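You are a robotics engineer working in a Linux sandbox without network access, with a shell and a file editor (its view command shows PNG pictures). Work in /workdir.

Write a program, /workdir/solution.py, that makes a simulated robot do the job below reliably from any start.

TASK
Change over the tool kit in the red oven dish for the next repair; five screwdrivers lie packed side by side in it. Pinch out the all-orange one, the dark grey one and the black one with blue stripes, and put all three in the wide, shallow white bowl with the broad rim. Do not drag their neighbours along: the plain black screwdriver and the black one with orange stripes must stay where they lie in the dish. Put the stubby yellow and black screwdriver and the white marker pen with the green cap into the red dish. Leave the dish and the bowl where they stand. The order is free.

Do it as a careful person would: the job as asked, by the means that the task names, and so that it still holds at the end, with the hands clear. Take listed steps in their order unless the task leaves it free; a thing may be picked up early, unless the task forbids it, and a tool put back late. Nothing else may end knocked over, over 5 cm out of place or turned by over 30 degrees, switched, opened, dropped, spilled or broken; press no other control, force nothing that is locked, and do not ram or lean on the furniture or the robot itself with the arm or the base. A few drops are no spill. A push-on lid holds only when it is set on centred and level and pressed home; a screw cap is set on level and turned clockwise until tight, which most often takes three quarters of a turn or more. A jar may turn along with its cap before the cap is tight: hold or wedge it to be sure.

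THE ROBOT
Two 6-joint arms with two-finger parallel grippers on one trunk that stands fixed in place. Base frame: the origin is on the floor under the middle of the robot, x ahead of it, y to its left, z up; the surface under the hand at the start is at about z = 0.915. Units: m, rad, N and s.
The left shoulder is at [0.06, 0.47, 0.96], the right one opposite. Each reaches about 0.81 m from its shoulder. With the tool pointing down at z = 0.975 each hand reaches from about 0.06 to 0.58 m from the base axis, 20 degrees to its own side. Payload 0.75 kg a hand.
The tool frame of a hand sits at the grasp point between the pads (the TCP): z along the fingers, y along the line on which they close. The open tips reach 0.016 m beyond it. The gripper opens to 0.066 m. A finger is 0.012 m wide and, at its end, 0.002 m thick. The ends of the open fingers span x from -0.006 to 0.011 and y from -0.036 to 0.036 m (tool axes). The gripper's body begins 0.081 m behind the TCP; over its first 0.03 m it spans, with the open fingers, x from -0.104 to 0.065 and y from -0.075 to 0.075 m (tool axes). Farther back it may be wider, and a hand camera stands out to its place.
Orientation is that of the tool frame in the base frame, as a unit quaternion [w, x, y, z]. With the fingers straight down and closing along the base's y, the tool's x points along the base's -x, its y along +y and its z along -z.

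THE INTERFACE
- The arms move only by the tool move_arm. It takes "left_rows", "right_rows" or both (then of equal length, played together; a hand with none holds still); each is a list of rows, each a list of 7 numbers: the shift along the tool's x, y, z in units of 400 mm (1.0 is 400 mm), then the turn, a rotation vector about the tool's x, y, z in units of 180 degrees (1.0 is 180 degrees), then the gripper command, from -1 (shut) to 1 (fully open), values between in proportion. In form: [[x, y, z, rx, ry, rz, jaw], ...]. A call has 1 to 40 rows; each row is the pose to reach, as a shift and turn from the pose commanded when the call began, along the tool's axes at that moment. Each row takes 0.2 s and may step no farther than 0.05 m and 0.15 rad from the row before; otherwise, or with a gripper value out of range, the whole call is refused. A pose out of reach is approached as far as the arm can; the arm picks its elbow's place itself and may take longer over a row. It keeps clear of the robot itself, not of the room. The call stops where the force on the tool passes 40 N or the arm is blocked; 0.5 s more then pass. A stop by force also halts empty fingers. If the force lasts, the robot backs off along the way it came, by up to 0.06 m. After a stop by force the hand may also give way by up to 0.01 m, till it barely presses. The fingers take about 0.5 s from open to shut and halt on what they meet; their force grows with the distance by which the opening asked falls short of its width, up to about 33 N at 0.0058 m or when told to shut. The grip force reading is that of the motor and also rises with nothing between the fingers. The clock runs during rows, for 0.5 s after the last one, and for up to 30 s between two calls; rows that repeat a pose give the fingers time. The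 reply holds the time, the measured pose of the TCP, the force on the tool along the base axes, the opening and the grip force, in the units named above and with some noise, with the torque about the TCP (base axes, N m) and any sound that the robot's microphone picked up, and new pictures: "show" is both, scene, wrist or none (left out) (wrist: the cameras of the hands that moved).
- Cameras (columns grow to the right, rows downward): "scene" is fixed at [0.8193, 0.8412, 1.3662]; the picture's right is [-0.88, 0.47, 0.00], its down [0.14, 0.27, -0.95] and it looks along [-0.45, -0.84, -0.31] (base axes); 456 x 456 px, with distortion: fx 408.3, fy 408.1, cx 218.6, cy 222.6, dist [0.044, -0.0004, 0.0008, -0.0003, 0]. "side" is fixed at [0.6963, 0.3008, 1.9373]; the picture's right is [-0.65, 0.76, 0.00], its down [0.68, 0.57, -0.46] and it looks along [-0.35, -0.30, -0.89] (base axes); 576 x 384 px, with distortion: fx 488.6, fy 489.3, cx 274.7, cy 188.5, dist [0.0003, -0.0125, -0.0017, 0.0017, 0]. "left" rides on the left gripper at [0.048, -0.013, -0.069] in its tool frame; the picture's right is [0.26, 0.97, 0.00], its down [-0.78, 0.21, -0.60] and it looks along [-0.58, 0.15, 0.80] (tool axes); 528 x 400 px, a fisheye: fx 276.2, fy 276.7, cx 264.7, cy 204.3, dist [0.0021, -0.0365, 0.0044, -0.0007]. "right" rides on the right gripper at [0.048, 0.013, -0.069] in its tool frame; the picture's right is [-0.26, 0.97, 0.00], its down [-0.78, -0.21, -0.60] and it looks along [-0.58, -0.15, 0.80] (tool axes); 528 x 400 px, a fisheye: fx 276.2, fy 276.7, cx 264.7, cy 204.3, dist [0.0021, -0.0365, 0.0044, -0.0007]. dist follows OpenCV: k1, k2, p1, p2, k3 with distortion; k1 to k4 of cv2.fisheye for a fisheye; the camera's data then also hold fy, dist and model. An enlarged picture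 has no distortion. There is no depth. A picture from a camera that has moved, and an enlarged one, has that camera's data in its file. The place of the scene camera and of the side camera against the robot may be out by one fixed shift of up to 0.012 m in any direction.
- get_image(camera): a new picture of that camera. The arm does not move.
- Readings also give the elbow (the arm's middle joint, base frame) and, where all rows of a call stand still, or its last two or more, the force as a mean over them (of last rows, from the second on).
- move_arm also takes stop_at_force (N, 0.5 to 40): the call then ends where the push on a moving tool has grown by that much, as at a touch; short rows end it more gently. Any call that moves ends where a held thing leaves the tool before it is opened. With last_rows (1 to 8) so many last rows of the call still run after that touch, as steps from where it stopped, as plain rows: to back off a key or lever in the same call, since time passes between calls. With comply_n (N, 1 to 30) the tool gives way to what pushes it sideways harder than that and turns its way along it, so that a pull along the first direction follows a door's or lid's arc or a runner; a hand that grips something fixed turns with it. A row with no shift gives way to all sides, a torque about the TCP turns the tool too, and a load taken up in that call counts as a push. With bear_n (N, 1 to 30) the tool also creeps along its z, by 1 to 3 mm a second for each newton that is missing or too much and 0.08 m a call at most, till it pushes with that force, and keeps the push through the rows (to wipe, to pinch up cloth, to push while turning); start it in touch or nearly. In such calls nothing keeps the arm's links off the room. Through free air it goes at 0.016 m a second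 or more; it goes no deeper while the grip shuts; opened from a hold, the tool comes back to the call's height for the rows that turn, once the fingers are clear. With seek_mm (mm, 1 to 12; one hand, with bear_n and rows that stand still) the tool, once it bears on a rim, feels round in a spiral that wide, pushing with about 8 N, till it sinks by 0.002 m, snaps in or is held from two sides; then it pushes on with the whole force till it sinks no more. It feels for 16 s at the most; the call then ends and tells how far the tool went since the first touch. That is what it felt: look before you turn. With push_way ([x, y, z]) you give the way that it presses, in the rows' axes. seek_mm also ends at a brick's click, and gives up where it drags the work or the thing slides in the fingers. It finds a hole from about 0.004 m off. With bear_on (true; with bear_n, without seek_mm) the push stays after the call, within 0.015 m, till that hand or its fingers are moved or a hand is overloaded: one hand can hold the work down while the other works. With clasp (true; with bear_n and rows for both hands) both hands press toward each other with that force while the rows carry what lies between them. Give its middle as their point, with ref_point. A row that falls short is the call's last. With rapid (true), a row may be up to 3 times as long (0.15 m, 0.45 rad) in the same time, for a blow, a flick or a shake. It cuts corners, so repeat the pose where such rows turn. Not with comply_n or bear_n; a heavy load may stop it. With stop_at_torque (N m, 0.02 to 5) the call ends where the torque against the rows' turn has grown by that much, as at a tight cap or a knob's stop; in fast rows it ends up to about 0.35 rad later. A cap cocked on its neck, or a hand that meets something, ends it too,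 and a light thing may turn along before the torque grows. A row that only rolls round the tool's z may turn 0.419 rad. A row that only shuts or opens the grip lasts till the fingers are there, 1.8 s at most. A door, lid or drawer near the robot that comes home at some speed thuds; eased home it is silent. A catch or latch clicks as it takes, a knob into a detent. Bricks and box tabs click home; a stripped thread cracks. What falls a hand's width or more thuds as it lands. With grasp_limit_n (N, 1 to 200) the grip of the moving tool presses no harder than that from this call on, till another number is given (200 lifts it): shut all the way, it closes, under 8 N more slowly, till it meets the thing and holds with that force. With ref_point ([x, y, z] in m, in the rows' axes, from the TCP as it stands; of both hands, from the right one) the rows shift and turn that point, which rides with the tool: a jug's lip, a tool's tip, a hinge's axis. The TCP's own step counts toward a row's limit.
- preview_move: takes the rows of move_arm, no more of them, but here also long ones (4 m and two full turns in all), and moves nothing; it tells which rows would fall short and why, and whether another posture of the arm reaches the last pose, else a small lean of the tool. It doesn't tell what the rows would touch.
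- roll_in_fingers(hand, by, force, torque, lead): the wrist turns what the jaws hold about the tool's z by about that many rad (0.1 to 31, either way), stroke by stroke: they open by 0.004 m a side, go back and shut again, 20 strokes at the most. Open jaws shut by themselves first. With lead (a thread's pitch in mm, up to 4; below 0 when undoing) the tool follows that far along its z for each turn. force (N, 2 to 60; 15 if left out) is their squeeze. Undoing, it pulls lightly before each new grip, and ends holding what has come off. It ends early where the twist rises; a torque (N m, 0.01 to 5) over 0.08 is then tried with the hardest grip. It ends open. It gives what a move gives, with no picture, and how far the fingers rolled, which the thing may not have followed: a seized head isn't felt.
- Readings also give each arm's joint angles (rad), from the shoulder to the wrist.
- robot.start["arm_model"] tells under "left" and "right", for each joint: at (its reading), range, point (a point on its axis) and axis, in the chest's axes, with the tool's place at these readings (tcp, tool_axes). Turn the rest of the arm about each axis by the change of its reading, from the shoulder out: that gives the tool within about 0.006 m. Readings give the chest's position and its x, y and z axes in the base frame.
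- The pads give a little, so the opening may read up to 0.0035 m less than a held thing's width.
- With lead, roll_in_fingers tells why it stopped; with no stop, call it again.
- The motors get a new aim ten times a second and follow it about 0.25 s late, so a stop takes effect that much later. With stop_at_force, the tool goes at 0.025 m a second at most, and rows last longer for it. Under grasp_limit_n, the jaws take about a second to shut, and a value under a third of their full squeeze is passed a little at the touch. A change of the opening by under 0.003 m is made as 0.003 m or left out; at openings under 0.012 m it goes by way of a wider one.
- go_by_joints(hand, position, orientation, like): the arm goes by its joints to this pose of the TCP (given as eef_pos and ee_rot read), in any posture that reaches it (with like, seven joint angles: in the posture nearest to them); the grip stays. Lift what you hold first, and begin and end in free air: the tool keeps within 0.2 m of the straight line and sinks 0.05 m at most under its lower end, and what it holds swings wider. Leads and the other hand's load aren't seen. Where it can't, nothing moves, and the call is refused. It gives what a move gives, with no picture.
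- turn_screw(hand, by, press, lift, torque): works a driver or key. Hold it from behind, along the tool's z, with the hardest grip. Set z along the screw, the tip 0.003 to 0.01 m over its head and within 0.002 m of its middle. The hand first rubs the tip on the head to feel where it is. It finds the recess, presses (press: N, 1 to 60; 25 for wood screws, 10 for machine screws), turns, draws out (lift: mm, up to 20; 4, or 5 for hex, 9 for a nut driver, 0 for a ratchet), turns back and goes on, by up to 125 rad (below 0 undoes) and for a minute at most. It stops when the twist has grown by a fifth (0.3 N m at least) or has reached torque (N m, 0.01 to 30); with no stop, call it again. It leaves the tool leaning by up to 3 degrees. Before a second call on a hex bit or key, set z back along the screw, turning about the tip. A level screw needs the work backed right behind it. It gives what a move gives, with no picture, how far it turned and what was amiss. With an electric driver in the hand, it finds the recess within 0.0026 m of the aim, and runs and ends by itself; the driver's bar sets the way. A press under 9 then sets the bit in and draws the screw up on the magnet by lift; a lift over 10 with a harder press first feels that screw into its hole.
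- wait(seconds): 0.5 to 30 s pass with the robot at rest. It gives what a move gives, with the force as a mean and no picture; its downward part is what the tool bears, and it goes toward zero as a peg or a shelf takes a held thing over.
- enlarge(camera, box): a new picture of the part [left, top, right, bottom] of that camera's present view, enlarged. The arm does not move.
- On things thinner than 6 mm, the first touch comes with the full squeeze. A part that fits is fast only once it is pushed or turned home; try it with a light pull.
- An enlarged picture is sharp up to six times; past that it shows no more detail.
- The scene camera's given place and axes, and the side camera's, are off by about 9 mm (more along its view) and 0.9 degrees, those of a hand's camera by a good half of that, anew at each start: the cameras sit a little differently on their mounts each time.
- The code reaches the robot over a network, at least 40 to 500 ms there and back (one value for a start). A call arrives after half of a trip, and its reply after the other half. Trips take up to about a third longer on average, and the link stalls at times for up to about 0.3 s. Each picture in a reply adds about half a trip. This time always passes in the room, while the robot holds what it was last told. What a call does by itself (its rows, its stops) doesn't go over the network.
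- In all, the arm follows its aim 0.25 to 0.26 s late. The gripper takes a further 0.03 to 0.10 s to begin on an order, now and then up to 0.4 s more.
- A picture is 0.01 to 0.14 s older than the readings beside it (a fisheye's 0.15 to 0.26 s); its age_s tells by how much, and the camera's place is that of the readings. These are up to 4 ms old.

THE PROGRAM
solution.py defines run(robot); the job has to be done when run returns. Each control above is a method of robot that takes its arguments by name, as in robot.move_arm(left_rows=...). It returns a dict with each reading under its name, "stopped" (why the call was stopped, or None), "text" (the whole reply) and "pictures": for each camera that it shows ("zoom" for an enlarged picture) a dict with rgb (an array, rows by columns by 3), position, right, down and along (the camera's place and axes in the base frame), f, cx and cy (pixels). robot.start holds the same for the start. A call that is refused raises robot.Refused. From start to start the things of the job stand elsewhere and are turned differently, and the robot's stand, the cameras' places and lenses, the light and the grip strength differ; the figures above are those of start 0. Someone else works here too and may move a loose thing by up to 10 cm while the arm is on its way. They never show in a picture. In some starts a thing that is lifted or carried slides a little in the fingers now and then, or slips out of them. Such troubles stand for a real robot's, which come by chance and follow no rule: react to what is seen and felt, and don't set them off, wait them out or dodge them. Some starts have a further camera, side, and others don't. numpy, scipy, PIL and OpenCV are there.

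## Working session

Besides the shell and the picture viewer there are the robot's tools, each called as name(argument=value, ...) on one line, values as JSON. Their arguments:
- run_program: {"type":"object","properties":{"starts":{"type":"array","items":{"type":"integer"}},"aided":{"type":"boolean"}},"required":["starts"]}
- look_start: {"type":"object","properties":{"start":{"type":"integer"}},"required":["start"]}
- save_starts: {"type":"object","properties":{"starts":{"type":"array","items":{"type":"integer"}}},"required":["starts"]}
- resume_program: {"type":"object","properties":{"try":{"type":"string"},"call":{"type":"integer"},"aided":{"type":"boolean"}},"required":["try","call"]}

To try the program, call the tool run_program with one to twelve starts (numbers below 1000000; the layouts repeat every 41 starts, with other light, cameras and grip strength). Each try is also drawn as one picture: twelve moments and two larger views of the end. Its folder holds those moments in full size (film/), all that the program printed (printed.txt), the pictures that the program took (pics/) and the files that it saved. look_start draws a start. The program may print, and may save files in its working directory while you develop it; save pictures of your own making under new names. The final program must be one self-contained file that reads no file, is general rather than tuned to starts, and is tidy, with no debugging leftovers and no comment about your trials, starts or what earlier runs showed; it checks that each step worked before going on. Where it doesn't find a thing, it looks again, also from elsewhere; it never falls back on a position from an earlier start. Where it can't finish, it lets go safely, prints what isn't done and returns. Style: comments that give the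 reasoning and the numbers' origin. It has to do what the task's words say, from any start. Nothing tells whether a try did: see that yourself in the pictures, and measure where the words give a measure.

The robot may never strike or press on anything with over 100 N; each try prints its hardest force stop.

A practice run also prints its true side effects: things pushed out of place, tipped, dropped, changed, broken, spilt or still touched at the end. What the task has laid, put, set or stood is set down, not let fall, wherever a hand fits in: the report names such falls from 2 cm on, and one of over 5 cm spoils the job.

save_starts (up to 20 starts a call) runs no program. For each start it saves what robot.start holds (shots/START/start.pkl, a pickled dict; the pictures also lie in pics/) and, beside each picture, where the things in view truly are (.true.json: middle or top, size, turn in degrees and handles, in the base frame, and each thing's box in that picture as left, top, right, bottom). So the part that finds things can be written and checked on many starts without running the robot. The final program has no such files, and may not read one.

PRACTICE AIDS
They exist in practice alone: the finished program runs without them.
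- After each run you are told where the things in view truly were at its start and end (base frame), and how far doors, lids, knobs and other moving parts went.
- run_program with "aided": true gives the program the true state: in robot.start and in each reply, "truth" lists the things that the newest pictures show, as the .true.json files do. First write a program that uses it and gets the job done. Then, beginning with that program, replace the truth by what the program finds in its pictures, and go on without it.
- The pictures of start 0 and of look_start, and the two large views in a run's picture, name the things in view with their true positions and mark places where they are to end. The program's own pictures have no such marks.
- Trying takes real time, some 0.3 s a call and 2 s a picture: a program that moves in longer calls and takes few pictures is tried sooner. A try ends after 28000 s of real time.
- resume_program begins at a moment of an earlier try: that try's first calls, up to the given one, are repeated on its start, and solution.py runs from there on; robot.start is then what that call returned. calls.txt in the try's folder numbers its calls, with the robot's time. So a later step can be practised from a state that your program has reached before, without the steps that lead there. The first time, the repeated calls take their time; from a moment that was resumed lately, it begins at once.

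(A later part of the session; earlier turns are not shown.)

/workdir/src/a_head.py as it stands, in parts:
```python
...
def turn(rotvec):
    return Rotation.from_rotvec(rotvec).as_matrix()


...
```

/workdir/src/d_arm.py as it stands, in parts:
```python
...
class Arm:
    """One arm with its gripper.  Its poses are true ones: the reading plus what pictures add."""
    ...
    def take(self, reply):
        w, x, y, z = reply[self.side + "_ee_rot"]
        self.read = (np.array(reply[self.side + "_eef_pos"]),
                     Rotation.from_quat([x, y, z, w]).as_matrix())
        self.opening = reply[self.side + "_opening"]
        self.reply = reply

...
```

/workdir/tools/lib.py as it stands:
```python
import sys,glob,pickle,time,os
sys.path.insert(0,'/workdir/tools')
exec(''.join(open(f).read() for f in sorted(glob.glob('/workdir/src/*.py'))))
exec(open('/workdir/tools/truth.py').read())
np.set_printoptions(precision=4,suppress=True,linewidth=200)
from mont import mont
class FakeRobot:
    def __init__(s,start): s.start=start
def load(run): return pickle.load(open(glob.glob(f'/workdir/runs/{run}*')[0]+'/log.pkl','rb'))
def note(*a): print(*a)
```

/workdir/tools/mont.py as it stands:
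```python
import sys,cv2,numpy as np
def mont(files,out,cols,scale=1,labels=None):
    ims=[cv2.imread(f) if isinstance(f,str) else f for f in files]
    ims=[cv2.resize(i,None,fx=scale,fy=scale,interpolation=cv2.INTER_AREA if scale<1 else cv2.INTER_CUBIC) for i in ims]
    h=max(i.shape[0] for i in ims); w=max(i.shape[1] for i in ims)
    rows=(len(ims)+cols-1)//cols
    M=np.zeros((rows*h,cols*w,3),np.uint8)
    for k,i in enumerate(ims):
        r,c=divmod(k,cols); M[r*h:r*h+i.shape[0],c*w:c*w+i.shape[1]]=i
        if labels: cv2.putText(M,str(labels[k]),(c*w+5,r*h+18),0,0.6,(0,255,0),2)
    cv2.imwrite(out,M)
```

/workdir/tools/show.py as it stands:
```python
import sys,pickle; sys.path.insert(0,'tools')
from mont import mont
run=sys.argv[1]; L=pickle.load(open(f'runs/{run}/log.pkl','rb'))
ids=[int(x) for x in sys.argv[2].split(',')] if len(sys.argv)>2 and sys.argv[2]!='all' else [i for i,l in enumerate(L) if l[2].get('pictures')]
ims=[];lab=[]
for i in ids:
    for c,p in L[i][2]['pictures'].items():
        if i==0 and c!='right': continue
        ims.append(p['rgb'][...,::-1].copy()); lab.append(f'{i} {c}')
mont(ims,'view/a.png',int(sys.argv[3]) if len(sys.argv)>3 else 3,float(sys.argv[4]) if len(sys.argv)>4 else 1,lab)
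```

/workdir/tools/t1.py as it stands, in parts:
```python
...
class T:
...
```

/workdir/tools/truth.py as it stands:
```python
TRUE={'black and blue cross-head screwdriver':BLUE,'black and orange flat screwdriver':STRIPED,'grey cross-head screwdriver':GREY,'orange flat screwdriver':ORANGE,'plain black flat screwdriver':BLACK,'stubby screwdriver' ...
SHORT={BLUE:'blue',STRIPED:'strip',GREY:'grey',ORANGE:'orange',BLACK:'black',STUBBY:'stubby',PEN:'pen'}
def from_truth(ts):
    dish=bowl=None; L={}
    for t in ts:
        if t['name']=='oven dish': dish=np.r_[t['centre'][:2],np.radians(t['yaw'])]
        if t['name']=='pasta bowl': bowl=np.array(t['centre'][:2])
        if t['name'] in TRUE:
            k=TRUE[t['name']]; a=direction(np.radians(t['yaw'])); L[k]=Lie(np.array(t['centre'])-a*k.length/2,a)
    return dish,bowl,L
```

View /workdir/view/a.png

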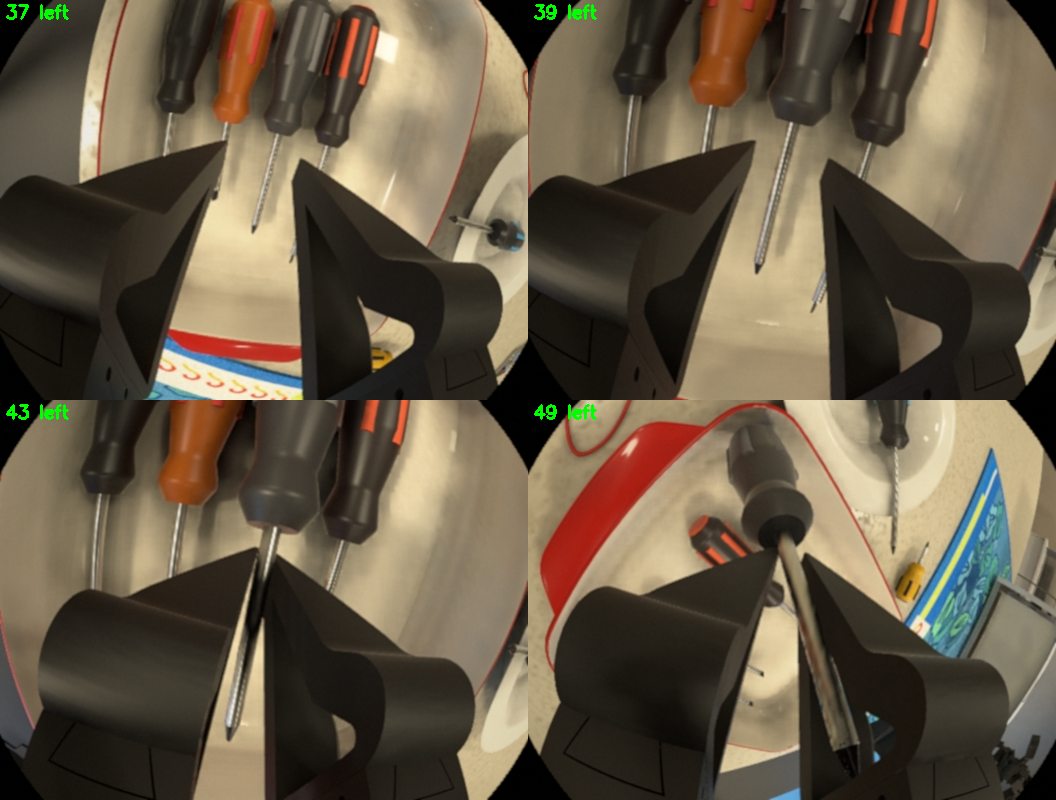

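```bash
cd /workdir && grep -v ' look \| off ' runs/011_start116/notes.txt | cut -c1-170 | head -40; echo; grep -v ' look \| off ' runs/011_start108/notes.txt | cut -c1-170 | head -70; grep -h shut runs/0{09,11}*/notes.txt | awk '{printf "%s/%s ", $3,$4} END {print ""}'
```

```text
  0 left mount [-0.0067 -0.001   0.0019  0.0021  0.0079 -0.0019] [181] 208
  0 right mount [ 0.0035 -0.0051 -0.0084 -0.0046  0.0036  0.0008] [186] 208
  4 == blue right cost 1.9506 6.8036 axis [ 0.9063 -0.     -0.4226] op 0.0256 [ 0.4985 -0.0952  0.9438] release [ 0.6657 -0.1524  0.9633]
  9     hover blue [0.5, -0.08, 0.937] -90.0000 0 [0.921, 0.953]
 11     mid blue [0.5, -0.08, 0.937] -90.0000 0 [0.921, 0.953]
 13 shut 0.0042 33.3000
 15 op 0.0043 exp [ 0.5012 -0.0814  0.9577]
 15 INHAND lifted blue 0.0043 [-0.0018 -0.0006  0.0018] -90.0000 7
 18 op 0.0043 exp [ 0.6156 -0.1709  1.0374]
 18 INHAND over blue 0.0043 [-0.0029 -0.0011  0.0021] -111.0000 15
 22 INHAND down blue 0.0043 [-0.0046 -0.0006  0.0007] -110.0000 11
 26     after blue [0.673, -0.149, 0.953] -108.0000 32 [0.914, 0.993]
 26 == grey right cost 1.8506 7.9586 axis [ 0.7071 -0.     -0.7071] op 0.0256 [ 0.432  -0.0968  0.9429] release [ 0.6904 -0.1705  0.9746]
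 29     hover grey [0.425, -0.07, 0.934] -90.0000 30 [0.914, 0.953]
 29 MOVED [-0.007  0.    -0.002]
 29 == grey right cost 2.5336 8.6270 axis [ 0.766  -0.     -0.6428] op 0.0256 [ 0.425  -0.0962  0.941 ] release [ 0.69   -0.1711  0.9718]
 33     hover grey [0.425, -0.07, 0.934] -90.0000 30 [0.914, 0.953]
 35     mid grey [0.425, -0.07, 0.934] -90.0000 30 [0.914, 0.953]
 37 shut 0.0000 24.1000
 39 op 0.0000 exp [ 0.4246 -0.0716  0.9556]
 39 INHAND!! lifted grey 0.0000 [0.0126 0.0035 0.0176] -92.0000 30
 42 op 0.0000 exp [ 0.6412 -0.1942  1.0365]
 42 INHAND!! over grey 0.0000 [-0.0321  0.2701 -0.0216] -92.0000 30
 48 BOWLMOVED [ 0.001 -0.004]
 48 INHAND!! down grey 0.0000 [-0.022   0.2735 -0.1267] -92.0000 30
 53 BOWLMOVED [-0.001  0.004]
 53     after grey [0.421, -0.07, 0.934] -92.0000 30 [0.914, 0.953]
 53     after blue [0.673, -0.149, 0.953] -109.0000 32 [0.914, 0.993]
 53 == orange right cost 2.9370 10.7532 axis [-0.9397  0.     -0.342 ] op 0.0176 [ 0.397  -0.0991  0.9394] release [ 0.6423 -0.1329  0.9641]
 56     hover orange [0.389, -0.065, 0.933] -90.0000 30 [0.915, 0.951]
 56 MOVED [-0.008  0.    -0.002]
 56 == orange right cost 5.1195 8.5532 axis [ 0.8192 -0.     -0.5736] op 0.0256 [ 0.389  -0.0963  0.9433] release [ 0.6421 -0.1296  0.9699]
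 60     hover orange [0.389, -0.065, 0.933] -90.0000 30 [0.915, 0.951]
 62     mid orange [0.389, -0.065, 0.933] -90.0000 30 [0.915, 0.951]
 64 shut 0.0042 33.1000
 66 op 0.0042 exp [ 0.3889 -0.0662  0.9524]
 66 INHAND lifted orange 0.0042 [ 0.0006 -0.0021 -0.0024] -91.0000 28
 69 op 0.0042 exp [ 0.6084 -0.1595  1.0333]
 69 INHAND over orange 0.0042 [ 0.0004 -0.0007 -0.0021] -110.0000 48
 72 INHAND down orange 0.0043 [-0.0005 -0.0006 -0.0009] -111.0000 47

  0 left mount [ 0.0039 -0.0023 -0.0079  0.0081 -0.0003 -0.0075] [181] 208
  0 right mount [ 0.0006 -0.0004  0.003  -0.0025 -0.0038  0.0056] [203] 208
  3 == blue left cost 8.9318 12.8836 axis [ 0.9397 -0.     -0.342 ] op 0.0256 [0.4447 0.0541 0.9462] release [0.6405 0.1201 0.9723]
 10     hover blue [0.45, 0.07, 0.937] -90.0000 0 [0.921, 0.953]
 14     mid blue [0.45, 0.07, 0.937] -90.0000 0 [0.921, 0.953]
 16 shut 0.0047 20.7000
 19 op 0.0047 exp [0.4505 0.0715 0.969 ]
 19 INHAND lifted blue 0.0047 [-0.0008 -0.0001 -0.0008] -90.0000 7
 24 op 0.0047 exp [0.5924 0.1439 1.0454]
 24 INHAND over blue 0.0047 [-0.0004  0.0005  0.0022] 104.0000 53
 27 INHAND down blue 0.0047 [-0.0009  0.0008  0.0016] 105.0000 52
 31     after blue [0.654, 0.118, 0.954] 115.0000 32 [0.914, 0.994]
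 31 == grey left cost 3.1117 13.8621 axis [-0.9659  0.     -0.2588] op 0.0256 [0.3815 0.0497 0.9408] release [0.6262 0.1086 0.9694]
 36     hover grey [0.373, 0.08, 0.934] -90.0000 30 [0.914, 0.953]
 36 MOVED [-0.009  0.    -0.002]
 36 == grey left cost 4.3880 14.0264 axis [-0.9659  0.     -0.2588] op 0.0256 [0.373  0.0497 0.9388] release [0.6262 0.1086 0.9694]
 41     hover grey [0.373, 0.08, 0.934] -90.0000 30 [0.914, 0.953]
 43     mid grey [0.373, 0.08, 0.934] -90.0000 30 [0.914, 0.953]
 45 shut 0.0043 21.1000
 47 op 0.0043 exp [0.3732 0.0806 0.9618]
 47 INHAND lifted grey 0.0043 [-0.0002 -0.0002  0.0059] -90.0000 29
 53 op 0.0043 exp [0.5848 0.0814 1.0596]
 53 INHAND over grey 0.0043 [0.0026 0.0043 0.0039] 111.0000 13
 56 INHAND down grey 0.0043 [0.0038 0.0014 0.0024] 114.0000 11
 60     after grey [0.64, 0.092, 0.952] 124.0000 32 [0.915, 0.989]
 60     after blue [0.659, 0.121, 0.954] 125.0000 32 [0.914, 0.994]
 60 == orange left cost 2.0472 18.7819 axis [ 0.9659 -0.     -0.2588] op 0.0256 [0.347  0.0584 0.9418] release [0.6423 0.1212 0.9761]
 65     hover orange [0.338, 0.085, 0.933] -90.0000 30 [0.915, 0.951]
 65 MOVED [-0.009  0.    -0.002]
 65 == orange left cost 6.1588 16.2573 axis [-0.9397  0.     -0.342 ] op 0.0256 [0.3372 0.0495 0.9411] release [0.6245 0.1085 0.9766]
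 72     hover orange [0.338, 0.085, 0.933] -90.0000 30 [0.915, 0.951]
 74     mid orange [0.338, 0.085, 0.933] -90.0000 30 [0.915, 0.951]
 77 shut 0.0047 21.3000
 79 op 0.0047 exp [0.3382 0.0857 0.9529]
 79 INHAND lifted orange 0.0047 [-0.0003 -0.0001 -0.0013] -90.0000 30
 84 op 0.0047 exp [0.5827 0.0918 1.0619]
 84 INHAND over orange 0.0047 [ 0.0012  0.0028 -0.0011] 111.0000 7
 87 INHAND down orange 0.0047 [ 0.0021  0.0025 -0.0006] 110.0000 9
 91     after grey [0.653, 0.1, 0.951] 118.0000 32 [0.915, 0.987]
 91     after blue [0.673, 0.128, 0.954] 118.0000 31 [0.914, 0.994]
 91     after orange [0.632, 0.083, 0.953] 119.0000 44 [0.922, 0.984]
 91 == stubby right cost 8.6557 0.5144 axis [-0.9962  0.     -0.0872] op 0.0176 [ 0.5897 -0.1225  0.9362] release [ 0.38   -0.0411  0.9418]
100     hover stubby [0.615, -0.138, 0.931] 144.0000 0 [0.915, 0.947]
103     mid stubby [0.615, -0.138, 0.931] 144.0000 0 [0.915, 0.947]
105 shut 0.0043 21.1000
107 op 0.0043 exp [ 0.6165 -0.1346  0.9596]
107 INHAND lifted stubby 0.0043 [ 0.0018  0.0014 -0.0008] 144.0000 42
113 op 0.0043 exp [ 0.38   -0.0081  1.0366]
113 INHAND over stubby 0.0043 [0.0011 0.001  0.0007] -91.0000 20
117 INHAND down stubby 0.0043 [0.0003 0.0003 0.0023] -90.0000 22
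124     after grey [0.653, 0.1, 0.951] 118.0000 32 [0.915, 0.987]
124     after blue [0.673, 0.128, 0.954] 118.0000 31 [0.914, 0.994]
124     after orange [0.632, 0.083, 0.953] 119.0000 44 [0.922, 0.984]
124     after stubby [0.382, -0.012, 0.935] -90.0000 30 [0.914, 0.956]
124 == pen left cost 1.1771 1.4857 axis [ 0.9848 -0.      0.1736] op 0.0370 [0.3978 0.4037 0.9335] release [0.3675 0.1126 0.9395]
129     hover pen [0.393, 0.405, 0.924] 165.0000 0 [0.915, 0.933]
131     mid pen [0.393, 0.405, 0.924] 165.0000 0 [0.915, 0.933]
136 shut 0.0160 20.9000
139 op 0.0156 exp [0.3923 0.4039 0.9493]
139 INHAND lifted pen 0.0156 [ 0.0008 -0.0012  0.0015] 166.0000 30
142 op 0.0156 exp [0.3651 0.1079 1.03  ]
142 INHAND over pen 0.0156 [ 0.0013  0.0009 -0.0007] 92.0000 33
145 INHAND down pen 0.0156 [0.0004 0.0012 0.0006] 90.0000 33
149     after grey [0.653, 0.1, 0.951] 118.0000 32 [0.915, 0.987]
149     after blue [0.673, 0.128, 0.954] 118.0000 31 [0.914, 0.994]
149     after orange [0.632, 0.083, 0.953] 119.0000 44 [0.922, 0.984]
149     after stubby [0.382, -0.012, 0.935] -90.0000 30 [0.914, 0.956]
149     after pen [0.371, 0.121, 0.929] 90.0000 36 [0.916, 0.943]
149 cpu 9.1416
0.0043/32.0000 0.0041/32.7000 0.0041/33.2000 0.0267/32.6000 0.0000/25.7000 0.0043/32.9000 0.0041/32.5000 0.0041/32.9000 0.0270/33.1000 0.0154/33.1000 0.0000/20.4000 0.0046/26.3000 0.0042/26.1000 0.0274/26.0000 0.0156/25.8000 0.0042/31.2000 0.0042/31.2000 0.0042/30.8000 0.0288/30.8000 0.0157/31.0000 0.0043/33.0000 0.0041/32.6000 0.0043/33.5000 0.0289/32.6000 0.0157/33.2000 0.0043/32.6000 0.0040/32.8000 0.0043/32.7000 0.0275/32.9000 0.0152/33.1000 0.0044/32.6000 0.0040/32.5000 0.0044/32.7000 0.0272/31.9000 0.0000/26.1000 0.0151/0.0000 0.0041/25.8000 0.0041/26.0000 0.0268/26.0000 0.0155/26.3000 0.0047/20.7000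 0.0043/21.1000 0.0047/21.3000 0.0043/21.1000 0.0160/20.9000 0.0040/32.6000 0.0042/33.6000 0.0042/32.7000 0.0269/33.1000 0.0156/32.9000 0.0025/23.2000 0.0042/22.8000 0.0044/22.6000 0.0412/0.1000 0.0156/22.7000 0.0044/23.2000 0.0041/22.8000 0.0044/23.6000 0.0271/23.5000 0.0154/23.3000 0.0042/33.3000 0.0000/24.1000 0.0042/33.1000 0.0269/32.8000 0.0157/33.0000 0.0042/33.0000 0.0044/33.0000 0.0042/32.9000 0.0268/33.4000 0.0154/33.1000 0.0042/33.2000 0.0042/32.8000 0.0042/33.4000 0.0042/32.4000 0.0154/33.2000 0.0045/25.2000 0.0045/24.9000 0.0045/24.4000 0.0269/25.7000 0.0157/25.0000 0.0044/33.0000 0.0040/32.3000 0.0042/32.7000 0.0268/33.3000 0.0154/32.6000 0.0043/22.8000 0.0043/21.7000 0.0042/22.0000 0.0272/21.6000 0.0155/21.5000 
```

```bash
cd /workdir && cat > /tmp/a.py <<'E'
exec(open('/workdir/tools/lib.py').read())
L=load('011_start116')
for i in range(33,40):
    m,kw,r=L[i]
    print(i,m,len(kw.get('left_rows',kw.get('right_rows',[]))), list(kw)[0], r['time_s'],r['right_eef_pos'],r['right_force'],r['right_opening'],r['right_grip_force'],r['stopped'], r['text'][-200:] if i==37 else '')
L=load('011_start108')
for i,l in enumerate(L):
    for t in l[2].get('truth',[]) if l[2].get('pictures') else []:
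        if t['name']=='black and orange flat screwdriver': print(i,t['centre'],t['yaw'],t.get('tilt'),end=' | ')
E
python /tmp/a.py; grep -n "look\|off" runs/011_start116/notes.txt | sed -n 10,22p; python tools/show.py 011_start116 29,33,35,39 2 1
```

```text
33 move_arm 1 right_rows 50.9 [0.4311, -0.1694, 1.0159] [3.0, -1.5, 7.1] 0.0253 0.0 None 
34 move_arm 6 right_rows 52.8 [0.4333, -0.0982, 0.9769] [-12.3, -9.7, -0.8] 0.0253 0.0 None 
35 move_arm 1 right_rows 53.6 [0.4337, -0.0979, 0.9768] [-11.9, -9.2, -1.5] 0.0253 0.0 None 
36 move_arm 4 right_rows 55.2 [0.4365, -0.0992, 0.9444] [2.3, 0.7, 7.7] 0.0253 0.0 None 
37 move_arm 1 right_rows 56.2 [0.4371, -0.0994, 0.9443] [-1.5, -0.6, 6.5] 0.0 24.1 None bow: [0.1951, -0.3779, 1.219]
right joints allow a turn about the tool's z of: [4.363, -1.571]
chest position: [-0.0001, 0.0002, 0.9598]
chest axes: [[1.0, 0.0, 0.0], [0.0, 1.0, 0.0], [0.0, 0.0, 1.0]]
38 move_arm 3 right_rows 57.5 [0.4361, -0.1011, 0.9599] [0.0, -0.3, -8.9] 0.0 24.3 None 
39 move_arm 1 right_rows 58.3 [0.4361, -0.101, 0.9604] [-0.4, -0.9, -9.6] 0.0 23.8 None 
0 [0.416, 0.072, 0.935] -90.0 0 | 1 [0.416, 0.072, 0.935] -90.0 0 | 3 [0.416, 0.072, 0.935] -90.0 0 | 10 [0.416, 0.072, 0.935] -90.0 0 | 14 [0.416, 0.072, 0.935] -90.0 0 | 19 [0.425, 0.072, 0.933] -92.0 30 | 24 [0.425, 0.072, 0.933] -92.0 30 | 27 [0.425, 0.072, 0.933] -92.0 30 | 31 [0.425, 0.072, 0.933] -92.0 30 | 36 [0.425, 0.072, 0.933] -92.0 30 | 41 [0.425, 0.072, 0.933] -92.0 30 | 43 [0.425, 0.072, 0.933] -92.0 30 | 47 [0.425, 0.072, 0.933] -92.0 30 | 53 [0.464, 0.07, 0.933] -84.0 30 | 56 [0.464, 0.07, 0.933] -84.0 30 | 60 [0.464, 0.07, 0.933] -84.0 30 | 65 [0.464, 0.07, 0.933] -84.0 30 | 72 [0.464, 0.07, 0.933] -84.0 30 | 74 [0.464, 0.07, 0.933] -84.0 30 | 79 [0.464, 0.07, 0.933] -84.0 30 | 84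 [0.464, 0.07, 0.933] -84.0 30 | 87 [0.464, 0.07, 0.933] -84.0 30 | 91 [0.464, 0.07, 0.933] -84.0 30 | 100 [0.464, 0.07, 0.933] -84.0 30 | 103 [0.464, 0.07, 0.933] -84.0 30 | 107 [0.464, 0.07, 0.933] -84.0 30 | 113 [0.464, 0.07, 0.933] -84.0 30 | 117 [0.464, 0.07, 0.933] -84.0 30 | 124 [0.464, 0.07, 0.933] -84.0 30 | 129 [0.464, 0.07, 0.933] -84.0 30 | 131 [0.464, 0.07, 0.933] -84.0 30 | 139 [0.464, 0.07, 0.933] -84.0 30 | 142 [0.464, 0.07, 0.933] -84.0 30 | 145 [0.464, 0.07, 0.933] -84.0 30 | 149 [0.464, 0.07, 0.933] -84.0 30 | 20: 22 off [ 0.0034 -0.0043 -0.0009] exp [ 0.6775 -0.1443  0.955 ]
22: 26 look after right err [ 67.1368  61.719  -22.1826   0.3694  -4.7109  -5.3366] sd [3.9423 3.0382 3.8549 0.4371 0.753  0.9806] [32, 86]
25: 29 look hover right err [ 59.9657  90.4769 -15.2975  -7.7976  -3.7311  -2.5931] sd [5.0572 5.0608 6.702  1.5148 0.9791 0.4572] [39, 9]
29: 33 look hover right err [ 56.5158 103.3458 -19.163   -8.7271   1.5614  -6.3716] sd [ 8.6865  6.5057 10.7383  1.6973  0.3964  0.4917] [39, 7]
31: 35 look mid right err [ 51.4945  98.8269  -5.9041 -11.305    3.4643  -0.822 ] sd [ 6.8619  5.7125 12.9221  2.8855  3.16    0.4832] [9, 8]
33: 35 off [-0.0026  0.0018  0.005 ]
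34: 36 off [0.0002 0.0005 0.0026] [ 0.0033 -0.0027  0.0036] [2.3, 0.7, 7.7]
36: 39 look lifted right err [ 55.5705  95.3441  -4.8331 -11.4951   3.2175   2.2629] sd [11.4572  3.7431 20.2175  4.4793  5.0552  0.6414] [9, 9]
39: 42 look over right err [ 57.5123  91.701   -6.3173 -11.0311   2.4877   2.9815] sd [12.5552  7.7438 24.2648  3.0755  2.012   2.2332] [0, 9]
42: 48 look down right err [62.995  92.8113 -2.6141 -8.7473  0.232   4.2733] sd [12.2773 12.5049 27.74    2.9044  0.5365  1.6566] [0, 8]
44: 48 off [ 0.0031 -0.0062  0.0018] exp [ 0.7088 -0.1574  0.964 ]
46: 53 look after right err [54.5374 55.7405  0.4446 -6.3146 -1.0166  4.2455] sd [ 7.8236  5.7384 15.9665  2.8836  2.4622  2.1579] [5, 22]
51: 56 look hover right err [ 51.0217  64.9115 -28.9773  -1.331   -4.9798   2.941 ] sd [4.667  6.1892 3.2919 0.9883 0.9324 0.473 ] [65, 24]
```

View /workdir/view/a.png

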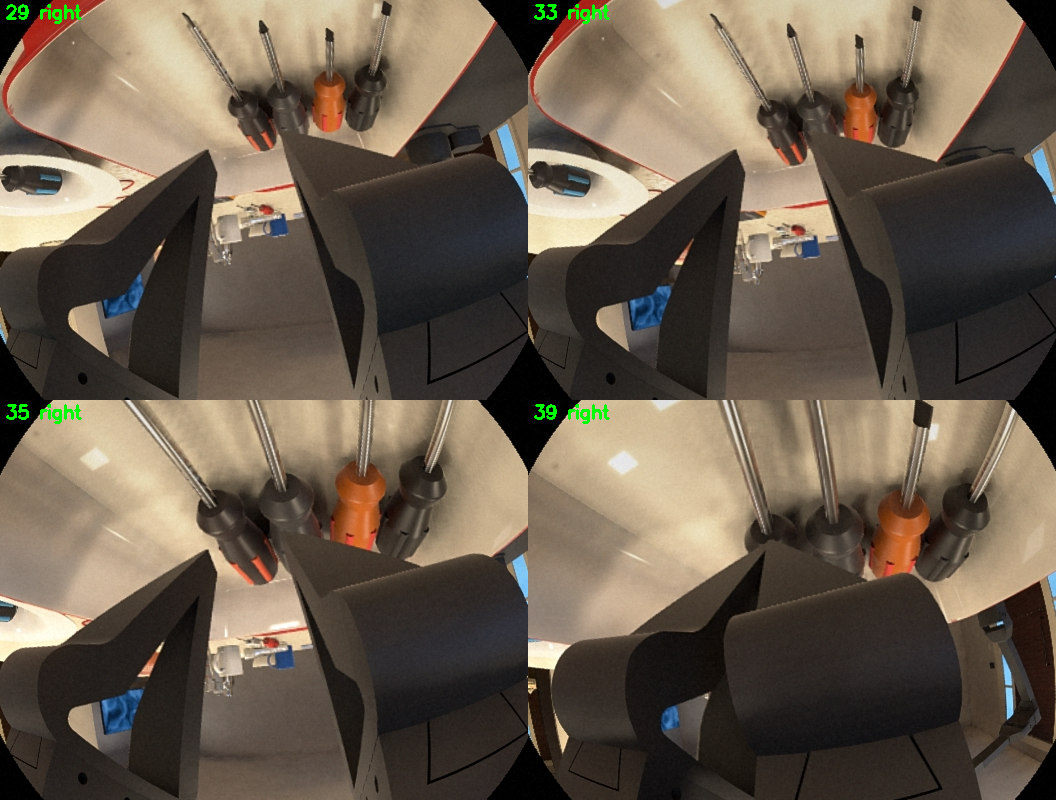

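```bash
cd /workdir && cat > /tmp/a.py <<'E'
exec(open('/workdir/tools/lib.py').read())
L=load('011_start108')
for i in range(44,54):
    m,kw,r=L[i]
    print(i,m,len(kw.get('left_rows',kw.get('right_rows',[]))), list(kw)[0], r['time_s'],r['left_eef_pos'],r['left_force'],r['left_opening'],r['left_joint angles'],r['stopped'], [l for l in r['text'].split('\n') if 'sound' in l or 'heard' in l])
print(L[53][2]['text'])
E
python /tmp/a.py; python tools/show.py 011_start108 43,47,53,60 2 1; cat runs/011_start108/printed.txt; sed -n 46,56p runs/011_start108/calls.txt
```

```text
44 move_arm 4 left_rows 65.2 [0.3722, 0.0482, 0.9364] [17.3, -26.7, 5.9] 0.0254 [0.986, 0.899, 0.0, 0.578, -0.145, 1.899, -0.639] None []
45 move_arm 1 left_rows 66.1 [0.3727, 0.0482, 0.9364] [18.2, -27.2, 4.8] 0.0043 [0.986, 0.897, 0.0, 0.581, -0.147, 1.895, -0.639] None []
46 move_arm 3 left_rows 67.3 [0.3726, 0.0507, 0.9638] [-16.4, 23.4, -7.0] 0.0043 [0.983, 0.908, 0.0, 0.468, -0.154, 1.991, -0.668] None []
47 move_arm 1 left_rows 68.1 [0.3727, 0.0507, 0.9639] [-15.2, 23.2, -6.6] 0.0043 [0.983, 0.908, 0.0, 0.464, -0.154, 1.993, -0.668] None []
48 move_arm 3 left_rows 69.3 [0.3561, 0.0716, 1.0304] [1.8, -2.7, -8.0] 0.0043 [0.988, 0.824, 0.0, 0.398, -0.166, 2.152, -0.691] None []
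49 move_arm 20 left_rows 73.9 [0.4573, 0.0916, 1.0449] [4.8, -6.6, -2.1] 0.0043 [0.852, 0.688, 0.0, 0.602, -0.257, 1.735, 0.833] None []
50 move_arm 20 left_rows 78.4 [0.561, 0.1109, 1.0588] [18.4, -15.9, 7.9] 0.0043 [0.703, 0.649, 0.0, 0.702, -0.264, 1.3, 2.391] None []
51 move_arm 2 left_rows 79.5 [0.5699, 0.1127, 1.0625] [-17.5, 13.2, -8.6] 0.0043 [0.689, 0.651, 0.0, 0.695, -0.26, 1.271, 2.543] None []
52 move_arm 1 left_rows 80.3 [0.5708, 0.1082, 1.0597] [3.5, -1.7, 5.1] 0.0043 [0.698, 0.66, 0.0, 0.698, -0.276, 1.251, 2.557] None []
53 move_arm 1 left_rows 81.0 [0.5708, 0.1079, 1.0587] [3.2, -1.9, 5.2] 0.0043 [0.7, 0.66, 0.0, 0.7, -0.276, 1.25, 2.557] None []
time_s: 81.0
left_eef_pos: [0.5708, 0.1079, 1.0587]
left_ee_rot: [-0.123, 0.761, -0.578, 0.268]
left_force: [3.2, -1.9, 5.2]
left_mean force: [2.81, -1.82, 6.04]
left_wrist_torque: [0.16, 0.39, 0.09]
left_opening: 0.0043
left_grip_force: 20.6
left_joint angles: [0.7, 0.66, 0.0, 0.7, -0.276, 1.25, 2.557]
left_elbow: [0.2371, 0.321, 1.1611]
right_eef_pos: [0.3, -0.4701, 1.1586]
right_ee_rot: [-0.004, 0.002, 1.0, 0.001]
right_force: [-0.2, 0.2, -0.4]
right_mean force: [0.12, 0.15, -0.16]
right_wrist_torque: [0.02, 0.0, 0.0]
right_opening: 0.0659
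right_grip_force: 0.1
right_joint angles: [-0.002, -0.335, 0.0, 1.583, 0.003, 1.904, 0.002]
right_elbow: [0.0171, -0.47, 1.263]
left joints allow a turn about the tool's z of: [5.585, -0.349]
chest position: [0.0, 0.0001, 0.96]
chest axes: [[1.0, 0.0, 0.0], [0.0, 1.0, 0.0], [0.0, 0.0, 1.0]]
46 67.3 s move_arm
47 68.1 s move_arm
48 69.3 s move_arm
49 73.9 s move_arm
50 78.4 s move_arm
51 79.5 s move_arm
52 80.3 s move_arm
53 81.0 s move_arm
54 82.7 s move_arm
55 84.0 s move_arm
56 84.8 s move_arm
```

View /workdir/view/a.png

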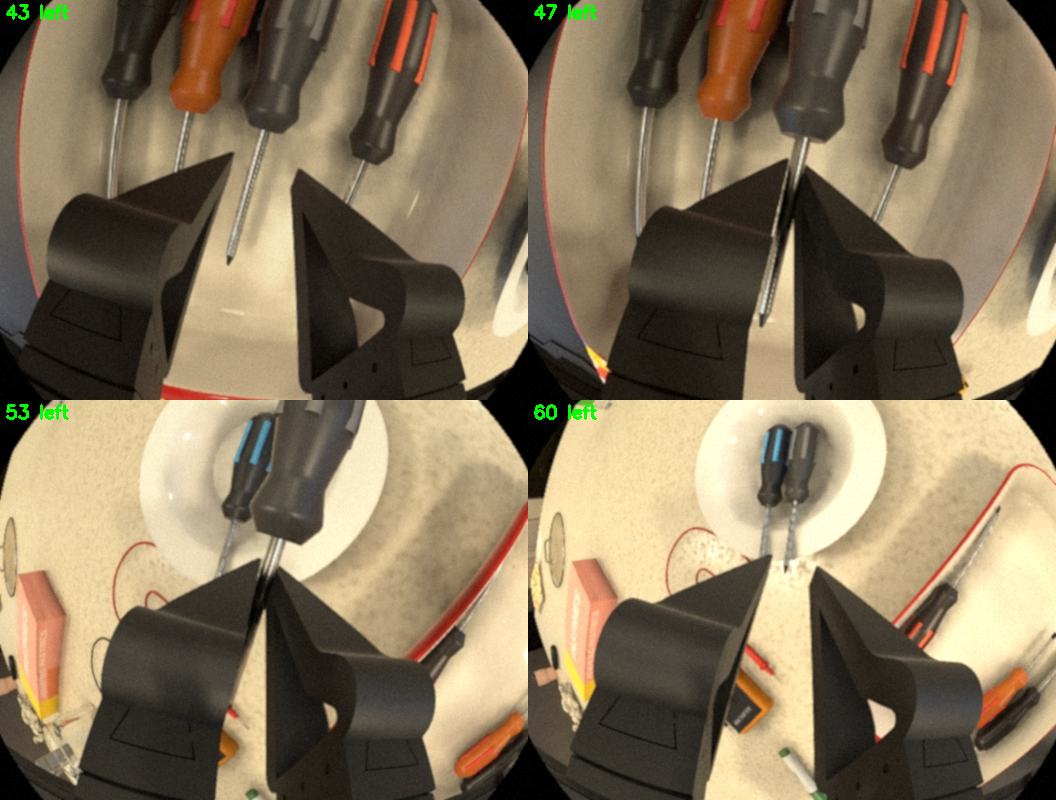

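```bash
cd /workdir && cat > /tmp/a.py <<'E'
exec(open('/workdir/tools/lib.py').read())
for run,i0,ids in (('011_start108',47,(48,49,50)),('011_start112',43,(44,45,46))):
    L=load(run); arm=Arm(FakeRobot(L[0][2]),'left')
    arm.take(L[i0][2]); p,r=arm.read
    butt=r.T@(np.array([0.373,0.08+.085,0.934+.027])-p)
    for i in ids:
        arm.take(L[i-1][2]); p,r=arm.read
        rows=np.array(L[i][1]['left_rows'])
        P=p+rows[:,:3]*.4@r.T; R=r@turn(rows[:,3:6]*np.pi)
        print(run,i,(P+R@butt)[::3].round(3).tolist())
E
python /tmp/a.py
```

```text
011_start108 48 [[0.366, 0.175, 0.997]]
011_start108 49 [[0.353, 0.187, 1.025], [0.343, 0.184, 1.021], [0.335, 0.175, 1.014], [0.332, 0.161, 1.005], [0.334, 0.142, 0.996], [0.342, 0.119, 0.987], [0.356, 0.095, 0.981]]
011_start108 50 [[0.368, 0.08, 0.983], [0.393, 0.055, 0.982], [0.423, 0.033, 0.986], [0.458, 0.015, 0.995], [0.495, 0.002, 1.008], [0.534, -0.004, 1.024], [0.573, -0.004, 1.04]]
011_start112 44 [[0.366, 0.176, 0.997]]
011_start112 45 [[0.376, 0.192, 1.024], [0.427, 0.195, 1.016], [0.478, 0.193, 1.01], [0.528, 0.187, 1.008], [0.575, 0.177, 1.006], [0.622, 0.163, 1.002], [0.662, 0.15, 1.012]]
011_start112 46 [[0.673, 0.137, 1.04]]
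```

```bash
cd /workdir && cat > /tmp/a.py <<'E'
import glob,re,numpy as np
for f in sorted(glob.glob('runs/0{0,1}*'.replace('{0,1}','[01]')+'/notes.txt')):
    D={}
    for l in open(f):
        m=re.search(r'INHAND\S* (\w+) (\w+) (\S+) \[(.*?)\] (\S+) (\S+)',l)
        if m: D.setdefault(m[2],[]).append((m[1],float(m[3]),np.array(m[4].split(),float),m[6]))
    if D: print(f[5:17],' '.join('%s:%s'%(k[:2],'/'.join('%.0f'%(1e3*np.linalg.norm(x[2]-v[0][2])) for x in v[1:])) for k,v in D.items()))
E
python /tmp/a.py; grep -l -i "thud\|left the tool\|leaves the tool\|slip" runs/*/notes.txt runs/*/printed.txt; python - <<'E'
import pickle,glob,re,collections
c=collections.Counter()
for f in sorted(glob.glob('/workdir/runs/0[01]*/log.pkl')):
    L=pickle.load(open(f,'rb'))
    for i,l in enumerate(L):
        for k in l[2]:
            c[k]+=1
        s=[x for x in l[2].get('text','').split('\n') if 'sound' in x.lower() or 'heard' in x.lower() or 'thud' in x]
        if s: print(f[14:26],i,s)
print(c)
E
```

```text
011_start108 bl:3/3 gr:6/6 or:3/4 st:2/4 pe:3/3
011_start110 bl:4/4 gr:5/5 or:4/3 st:4/5 pe:5/5
011_start112 bl:4/5 gr:15/22 or:9/9 st:3/3 pe:2/22
011_start114 bl:7/5 gr:12/9 or:10/10 st:2/4 pe:6/4
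011_start116 bl:1/3 gr:273/308 or:1/2 st:4/2 pe:8/8
011_start118 bl:2/2 gr:6/5 or:4/3 st:1/3 pe:2/2
011_start119 bl:4/2 gr:6/5 or:3/3 st:15/10 pe:4/5
011_start120 bl:3/3 gr:6/5 or:3/2 st:1/1 pe:2/2
011_start122 bl:3/4 gr:7/5 or:8/6 st:2/2 pe:3/3
011_start124 bl:2/5 gr:2/4 or:3/3 st:4/5 pe:9/8Traceback (most recent call last):
  File "<stdin>", line 6, in <module>
IndexError: tuple index out of range
```

```bash
cd /workdir && python - <<'E'
import pickle,glob,re,collections
c=collections.Counter()
for f in sorted(glob.glob('/workdir/runs/009*/log.pkl')+glob.glob('/workdir/runs/011*/log.pkl')):
    L=pickle.load(open(f,'rb'))
    for i,l in enumerate(L):
        for k in l[2]:
            c[k]+=1
        s=[x for x in l[2].get('text','').split('\n') if 'sound' in x.lower() or 'heard' in x.lower() or 'thud' in x]
        if s: print(f[14:26],i,s)
        if l[2].get('stopped') and 'passed its limit' not in l[2]['stopped']: print(f,i,l[2]['stopped'])
print(c)
L=pickle.load(open('/workdir/runs/011_start112/log.pkl','rb'))
p=L[1][2]['pictures']['right']; print({k:v for k,v in p.items() if k!='rgb'})
print(L[1][2]['truth'])
E
sed -n 95,140p runs/011_start112/notes.txt | grep -v ' look \| off ' | cut -c1-150
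```

```text
Counter({'stopped': 2186, 'text': 2186, 'time_s': 2186, 'left_eef_pos': 2186, 'left_ee_rot': 2186, 'left_force': 2186, 'left_wrist_torque': 2186, 'left_opening': 2186, 'left_grip_force': 2186, 'left_joint angles': 2186, 'left_elbow': 2186, 'right_eef_pos': 2186, 'right_ee_rot': 2186, 'right_force': 2186, 'right_wrist_torque': 2186, 'right_opening': 2186, 'right_grip_force': 2186, 'right_joint angles': 2186, 'right_elbow': 2186, 'chest position': 2186, 'chest axes': 2186, 'truth': 2186, 'pictures': 2186, "right joints allow a turn about the tool's z of": 1483, 'left_mean force': 794, 'right_mean force': 794, "left joints allow a turn about the tool's z of": 685, 'stops so far': 223, 'arm_model': 18, 'right hand out of reach, approached as far as the arm can': 5, 'stopped in row 1 (right hand)': 3, 'left hand out of reach, approached as far as the arm can': 3, 'stopped in row 4 (left hand)': 3})
{'position': array([ 0.2317, -0.0651,  1.2286]), 'right': array([ 0.2544,  0.967 , -0.0096]), 'down': array([ 0.7802, -0.1994,  0.5929]), 'along': array([ 0.5715, -0.1584, -0.8052]), 'f': 276.2, 'cx': 264.7, 'cy': 204.3, 'fy': 276.7, 'dist': array([ 0.0021, -0.0365,  0.0044, -0.0007]), 'model': 'fisheye', 'age_s': 0.226}
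[{'name': 'grey cross-head screwdriver', 'centre': [0.382, 0.08, 0.936], 'size': [0.17, 0.026, 0.03], 'yaw': -90.0, 'tilt': 0, 'foot_top_z': [0.921, 0.951]}, {'name': 'pasta bowl', 'centre': [0.653, 0.051, 0.937], 'size': [0.23, 0.226, 0.045], 'yaw': 93.0, 'tilt': 0, 'foot_top_z': [0.915, 0.96]}, {'name': 'black and blue cross-head screwdriver', 'centre': [0.45, 0.07, 0.937], 'size': [0.2, 0.028, 0.032], 'yaw': -90.0, 'tilt': 0, 'foot_top_z': [0.921, 0.953]}, {'name': 'orange flat screwdriver', 'centre': [0.347, 0.085, 0.935], 'size': [0.14, 0.024, 0.028], 'yaw': -90.0, 'tilt': 0, 'foot_top_z': [0.921, 0.949]}, {'name': 'stubby screwdriver', 'centre': [0.576, -0.163, 0.931], 'size': [0.09, 0.028, 0.032], 'yaw': -8.0, 'tilt': 0, 'foot_top_z': [0.915, 0.947]}, {'name': 'oven dish', 'centre': [0.38, 0.07, 0.945], 'size': [0.35, 0.22, 0.06], 'yaw': -90.0, 'tilt': 0, 'foot_top_z': [0.915, 0.975], 'handles': [[0.38, 0.237, 0.971], [0.38, -0.097, 0.971]]}, {'name': 'marker pen', 'centre': [0.288, 0.35, 0.924], 'size': [0.135, 0.02, 0.018], 'yaw': 41.0, 'tilt': 0, 'foot_top_z': [0.915, 0.933]}, {'name': 'plain black flat screwdriver', 'centre': [0.312, 0.08, 0.936], 'size': [0.17, 0.026, 0.03], 'yaw': -90.0, 'tilt': 0, 'foot_top_z': [0.921, 0.951]}, {'name': 'black and orange flat screwdriver', 'centre': [0.416, 0.072, 0.935], 'size': [0.195, 0.024, 0.028], 'yaw': -90.0, 'tilt': 0, 'foot_top_z': [0.921, 0.949]}, {'name': 'multimeter dial', 'centre': [0.579, 0.37, 0.95], 'moves': 'turns', 'axis': [0.0, 0.0, -1.0], 'pivot': [0.579, 0.37, 0.945], 'now': -60.0, 'shut_open': [-60.0, 60.0]}, {'name': 'red probe', 'centre': [0.589, 0.295, 0.921], 'size': [0.123, 0.011, 0.012], 'yaw': -180.0, 'tilt': 1, 'foot_top_z': [0.915, 0.928]}, {'name': 'multimeter', 'centre': [0.6, 0.37, 0.93], 'size':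 [0.084, 0.171, 0.03], 'yaw': -90.0, 'tilt': 0, 'foot_top_z': [0.915, 0.945]}]
115 INHAND down stubby 0.0276 [0.0061 0.0014 0.0004] 62.0000 7
119     after grey [0.609, 0.154, 0.934] 147.0000 150 [0.914, 0.953]
119     after blue [0.724, -0.028, 0.953] -169.0000 148 [0.914, 0.993]
119     after orange [0.74, -0.056, 0.95] -169.0000 33 [0.915, 0.985]
119     after stubby [0.526, 0.036, 0.935] 63.0000 30 [0.914, 0.956]
119 == pen left cost 1.1657 3.3756 axis [ 0.9962 -0.      0.0872] op 0.0370 [0.2849 0.3473 0.9336] release [0.4866 0.0572 0.9444]
126     hover pen [0.288, 0.35, 0.924] 41.0000 0 [0.915, 0.933]
128     mid pen [0.353, 0.381, 0.924] 38.0000 0 [0.915, 0.933]
128 MOVEDLATE [0.0628 0.0337 0.    ]
128 == pen left cost 1.8796 1.4879 axis [-0.866  0.     0.5  ] op 0.0370 [0.3514 0.3798 0.9357] release [0.5754 0.1037 0.9417]
133     hover pen [0.353, 0.381, 0.924] 38.0000 0 [0.915, 0.933]
135     mid pen [0.353, 0.381, 0.924] 38.0000 0 [0.915, 0.933]
137 shut 0.0156 22.7000
139 op 0.0156 exp [0.3513 0.3805 0.9502]
139 INHAND lifted pen 0.0156 [-0.0001 -0.0016 -0.0009] 38.0000 6
144 op 0.0156 exp [0.5295 0.1432 1.0121]
144 INHAND over pen 0.0156 [-0.0018 -0.0012 -0.0023] -41.0000 7
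150 INHAND!! down pen 0.0120 [-0.0116  0.0029 -0.0192] -41.0000 22
155     after grey [0.609, 0.155, 0.934] 148.0000 150 [0.914, 0.953]
155     after blue [0.724, -0.028, 0.953] -169.0000 148 [0.914, 0.993]
155     after orange [0.74, -0.056, 0.95] -169.0000 33 [0.915, 0.985]
155     after stubby [0.526, 0.036, 0.935] 63.0000 30 [0.914, 0.956]
155     after pen [0.58, 0.104, 0.948] -42.0000 16 [0.92, 0.976]
155 cpu 12.5211
```

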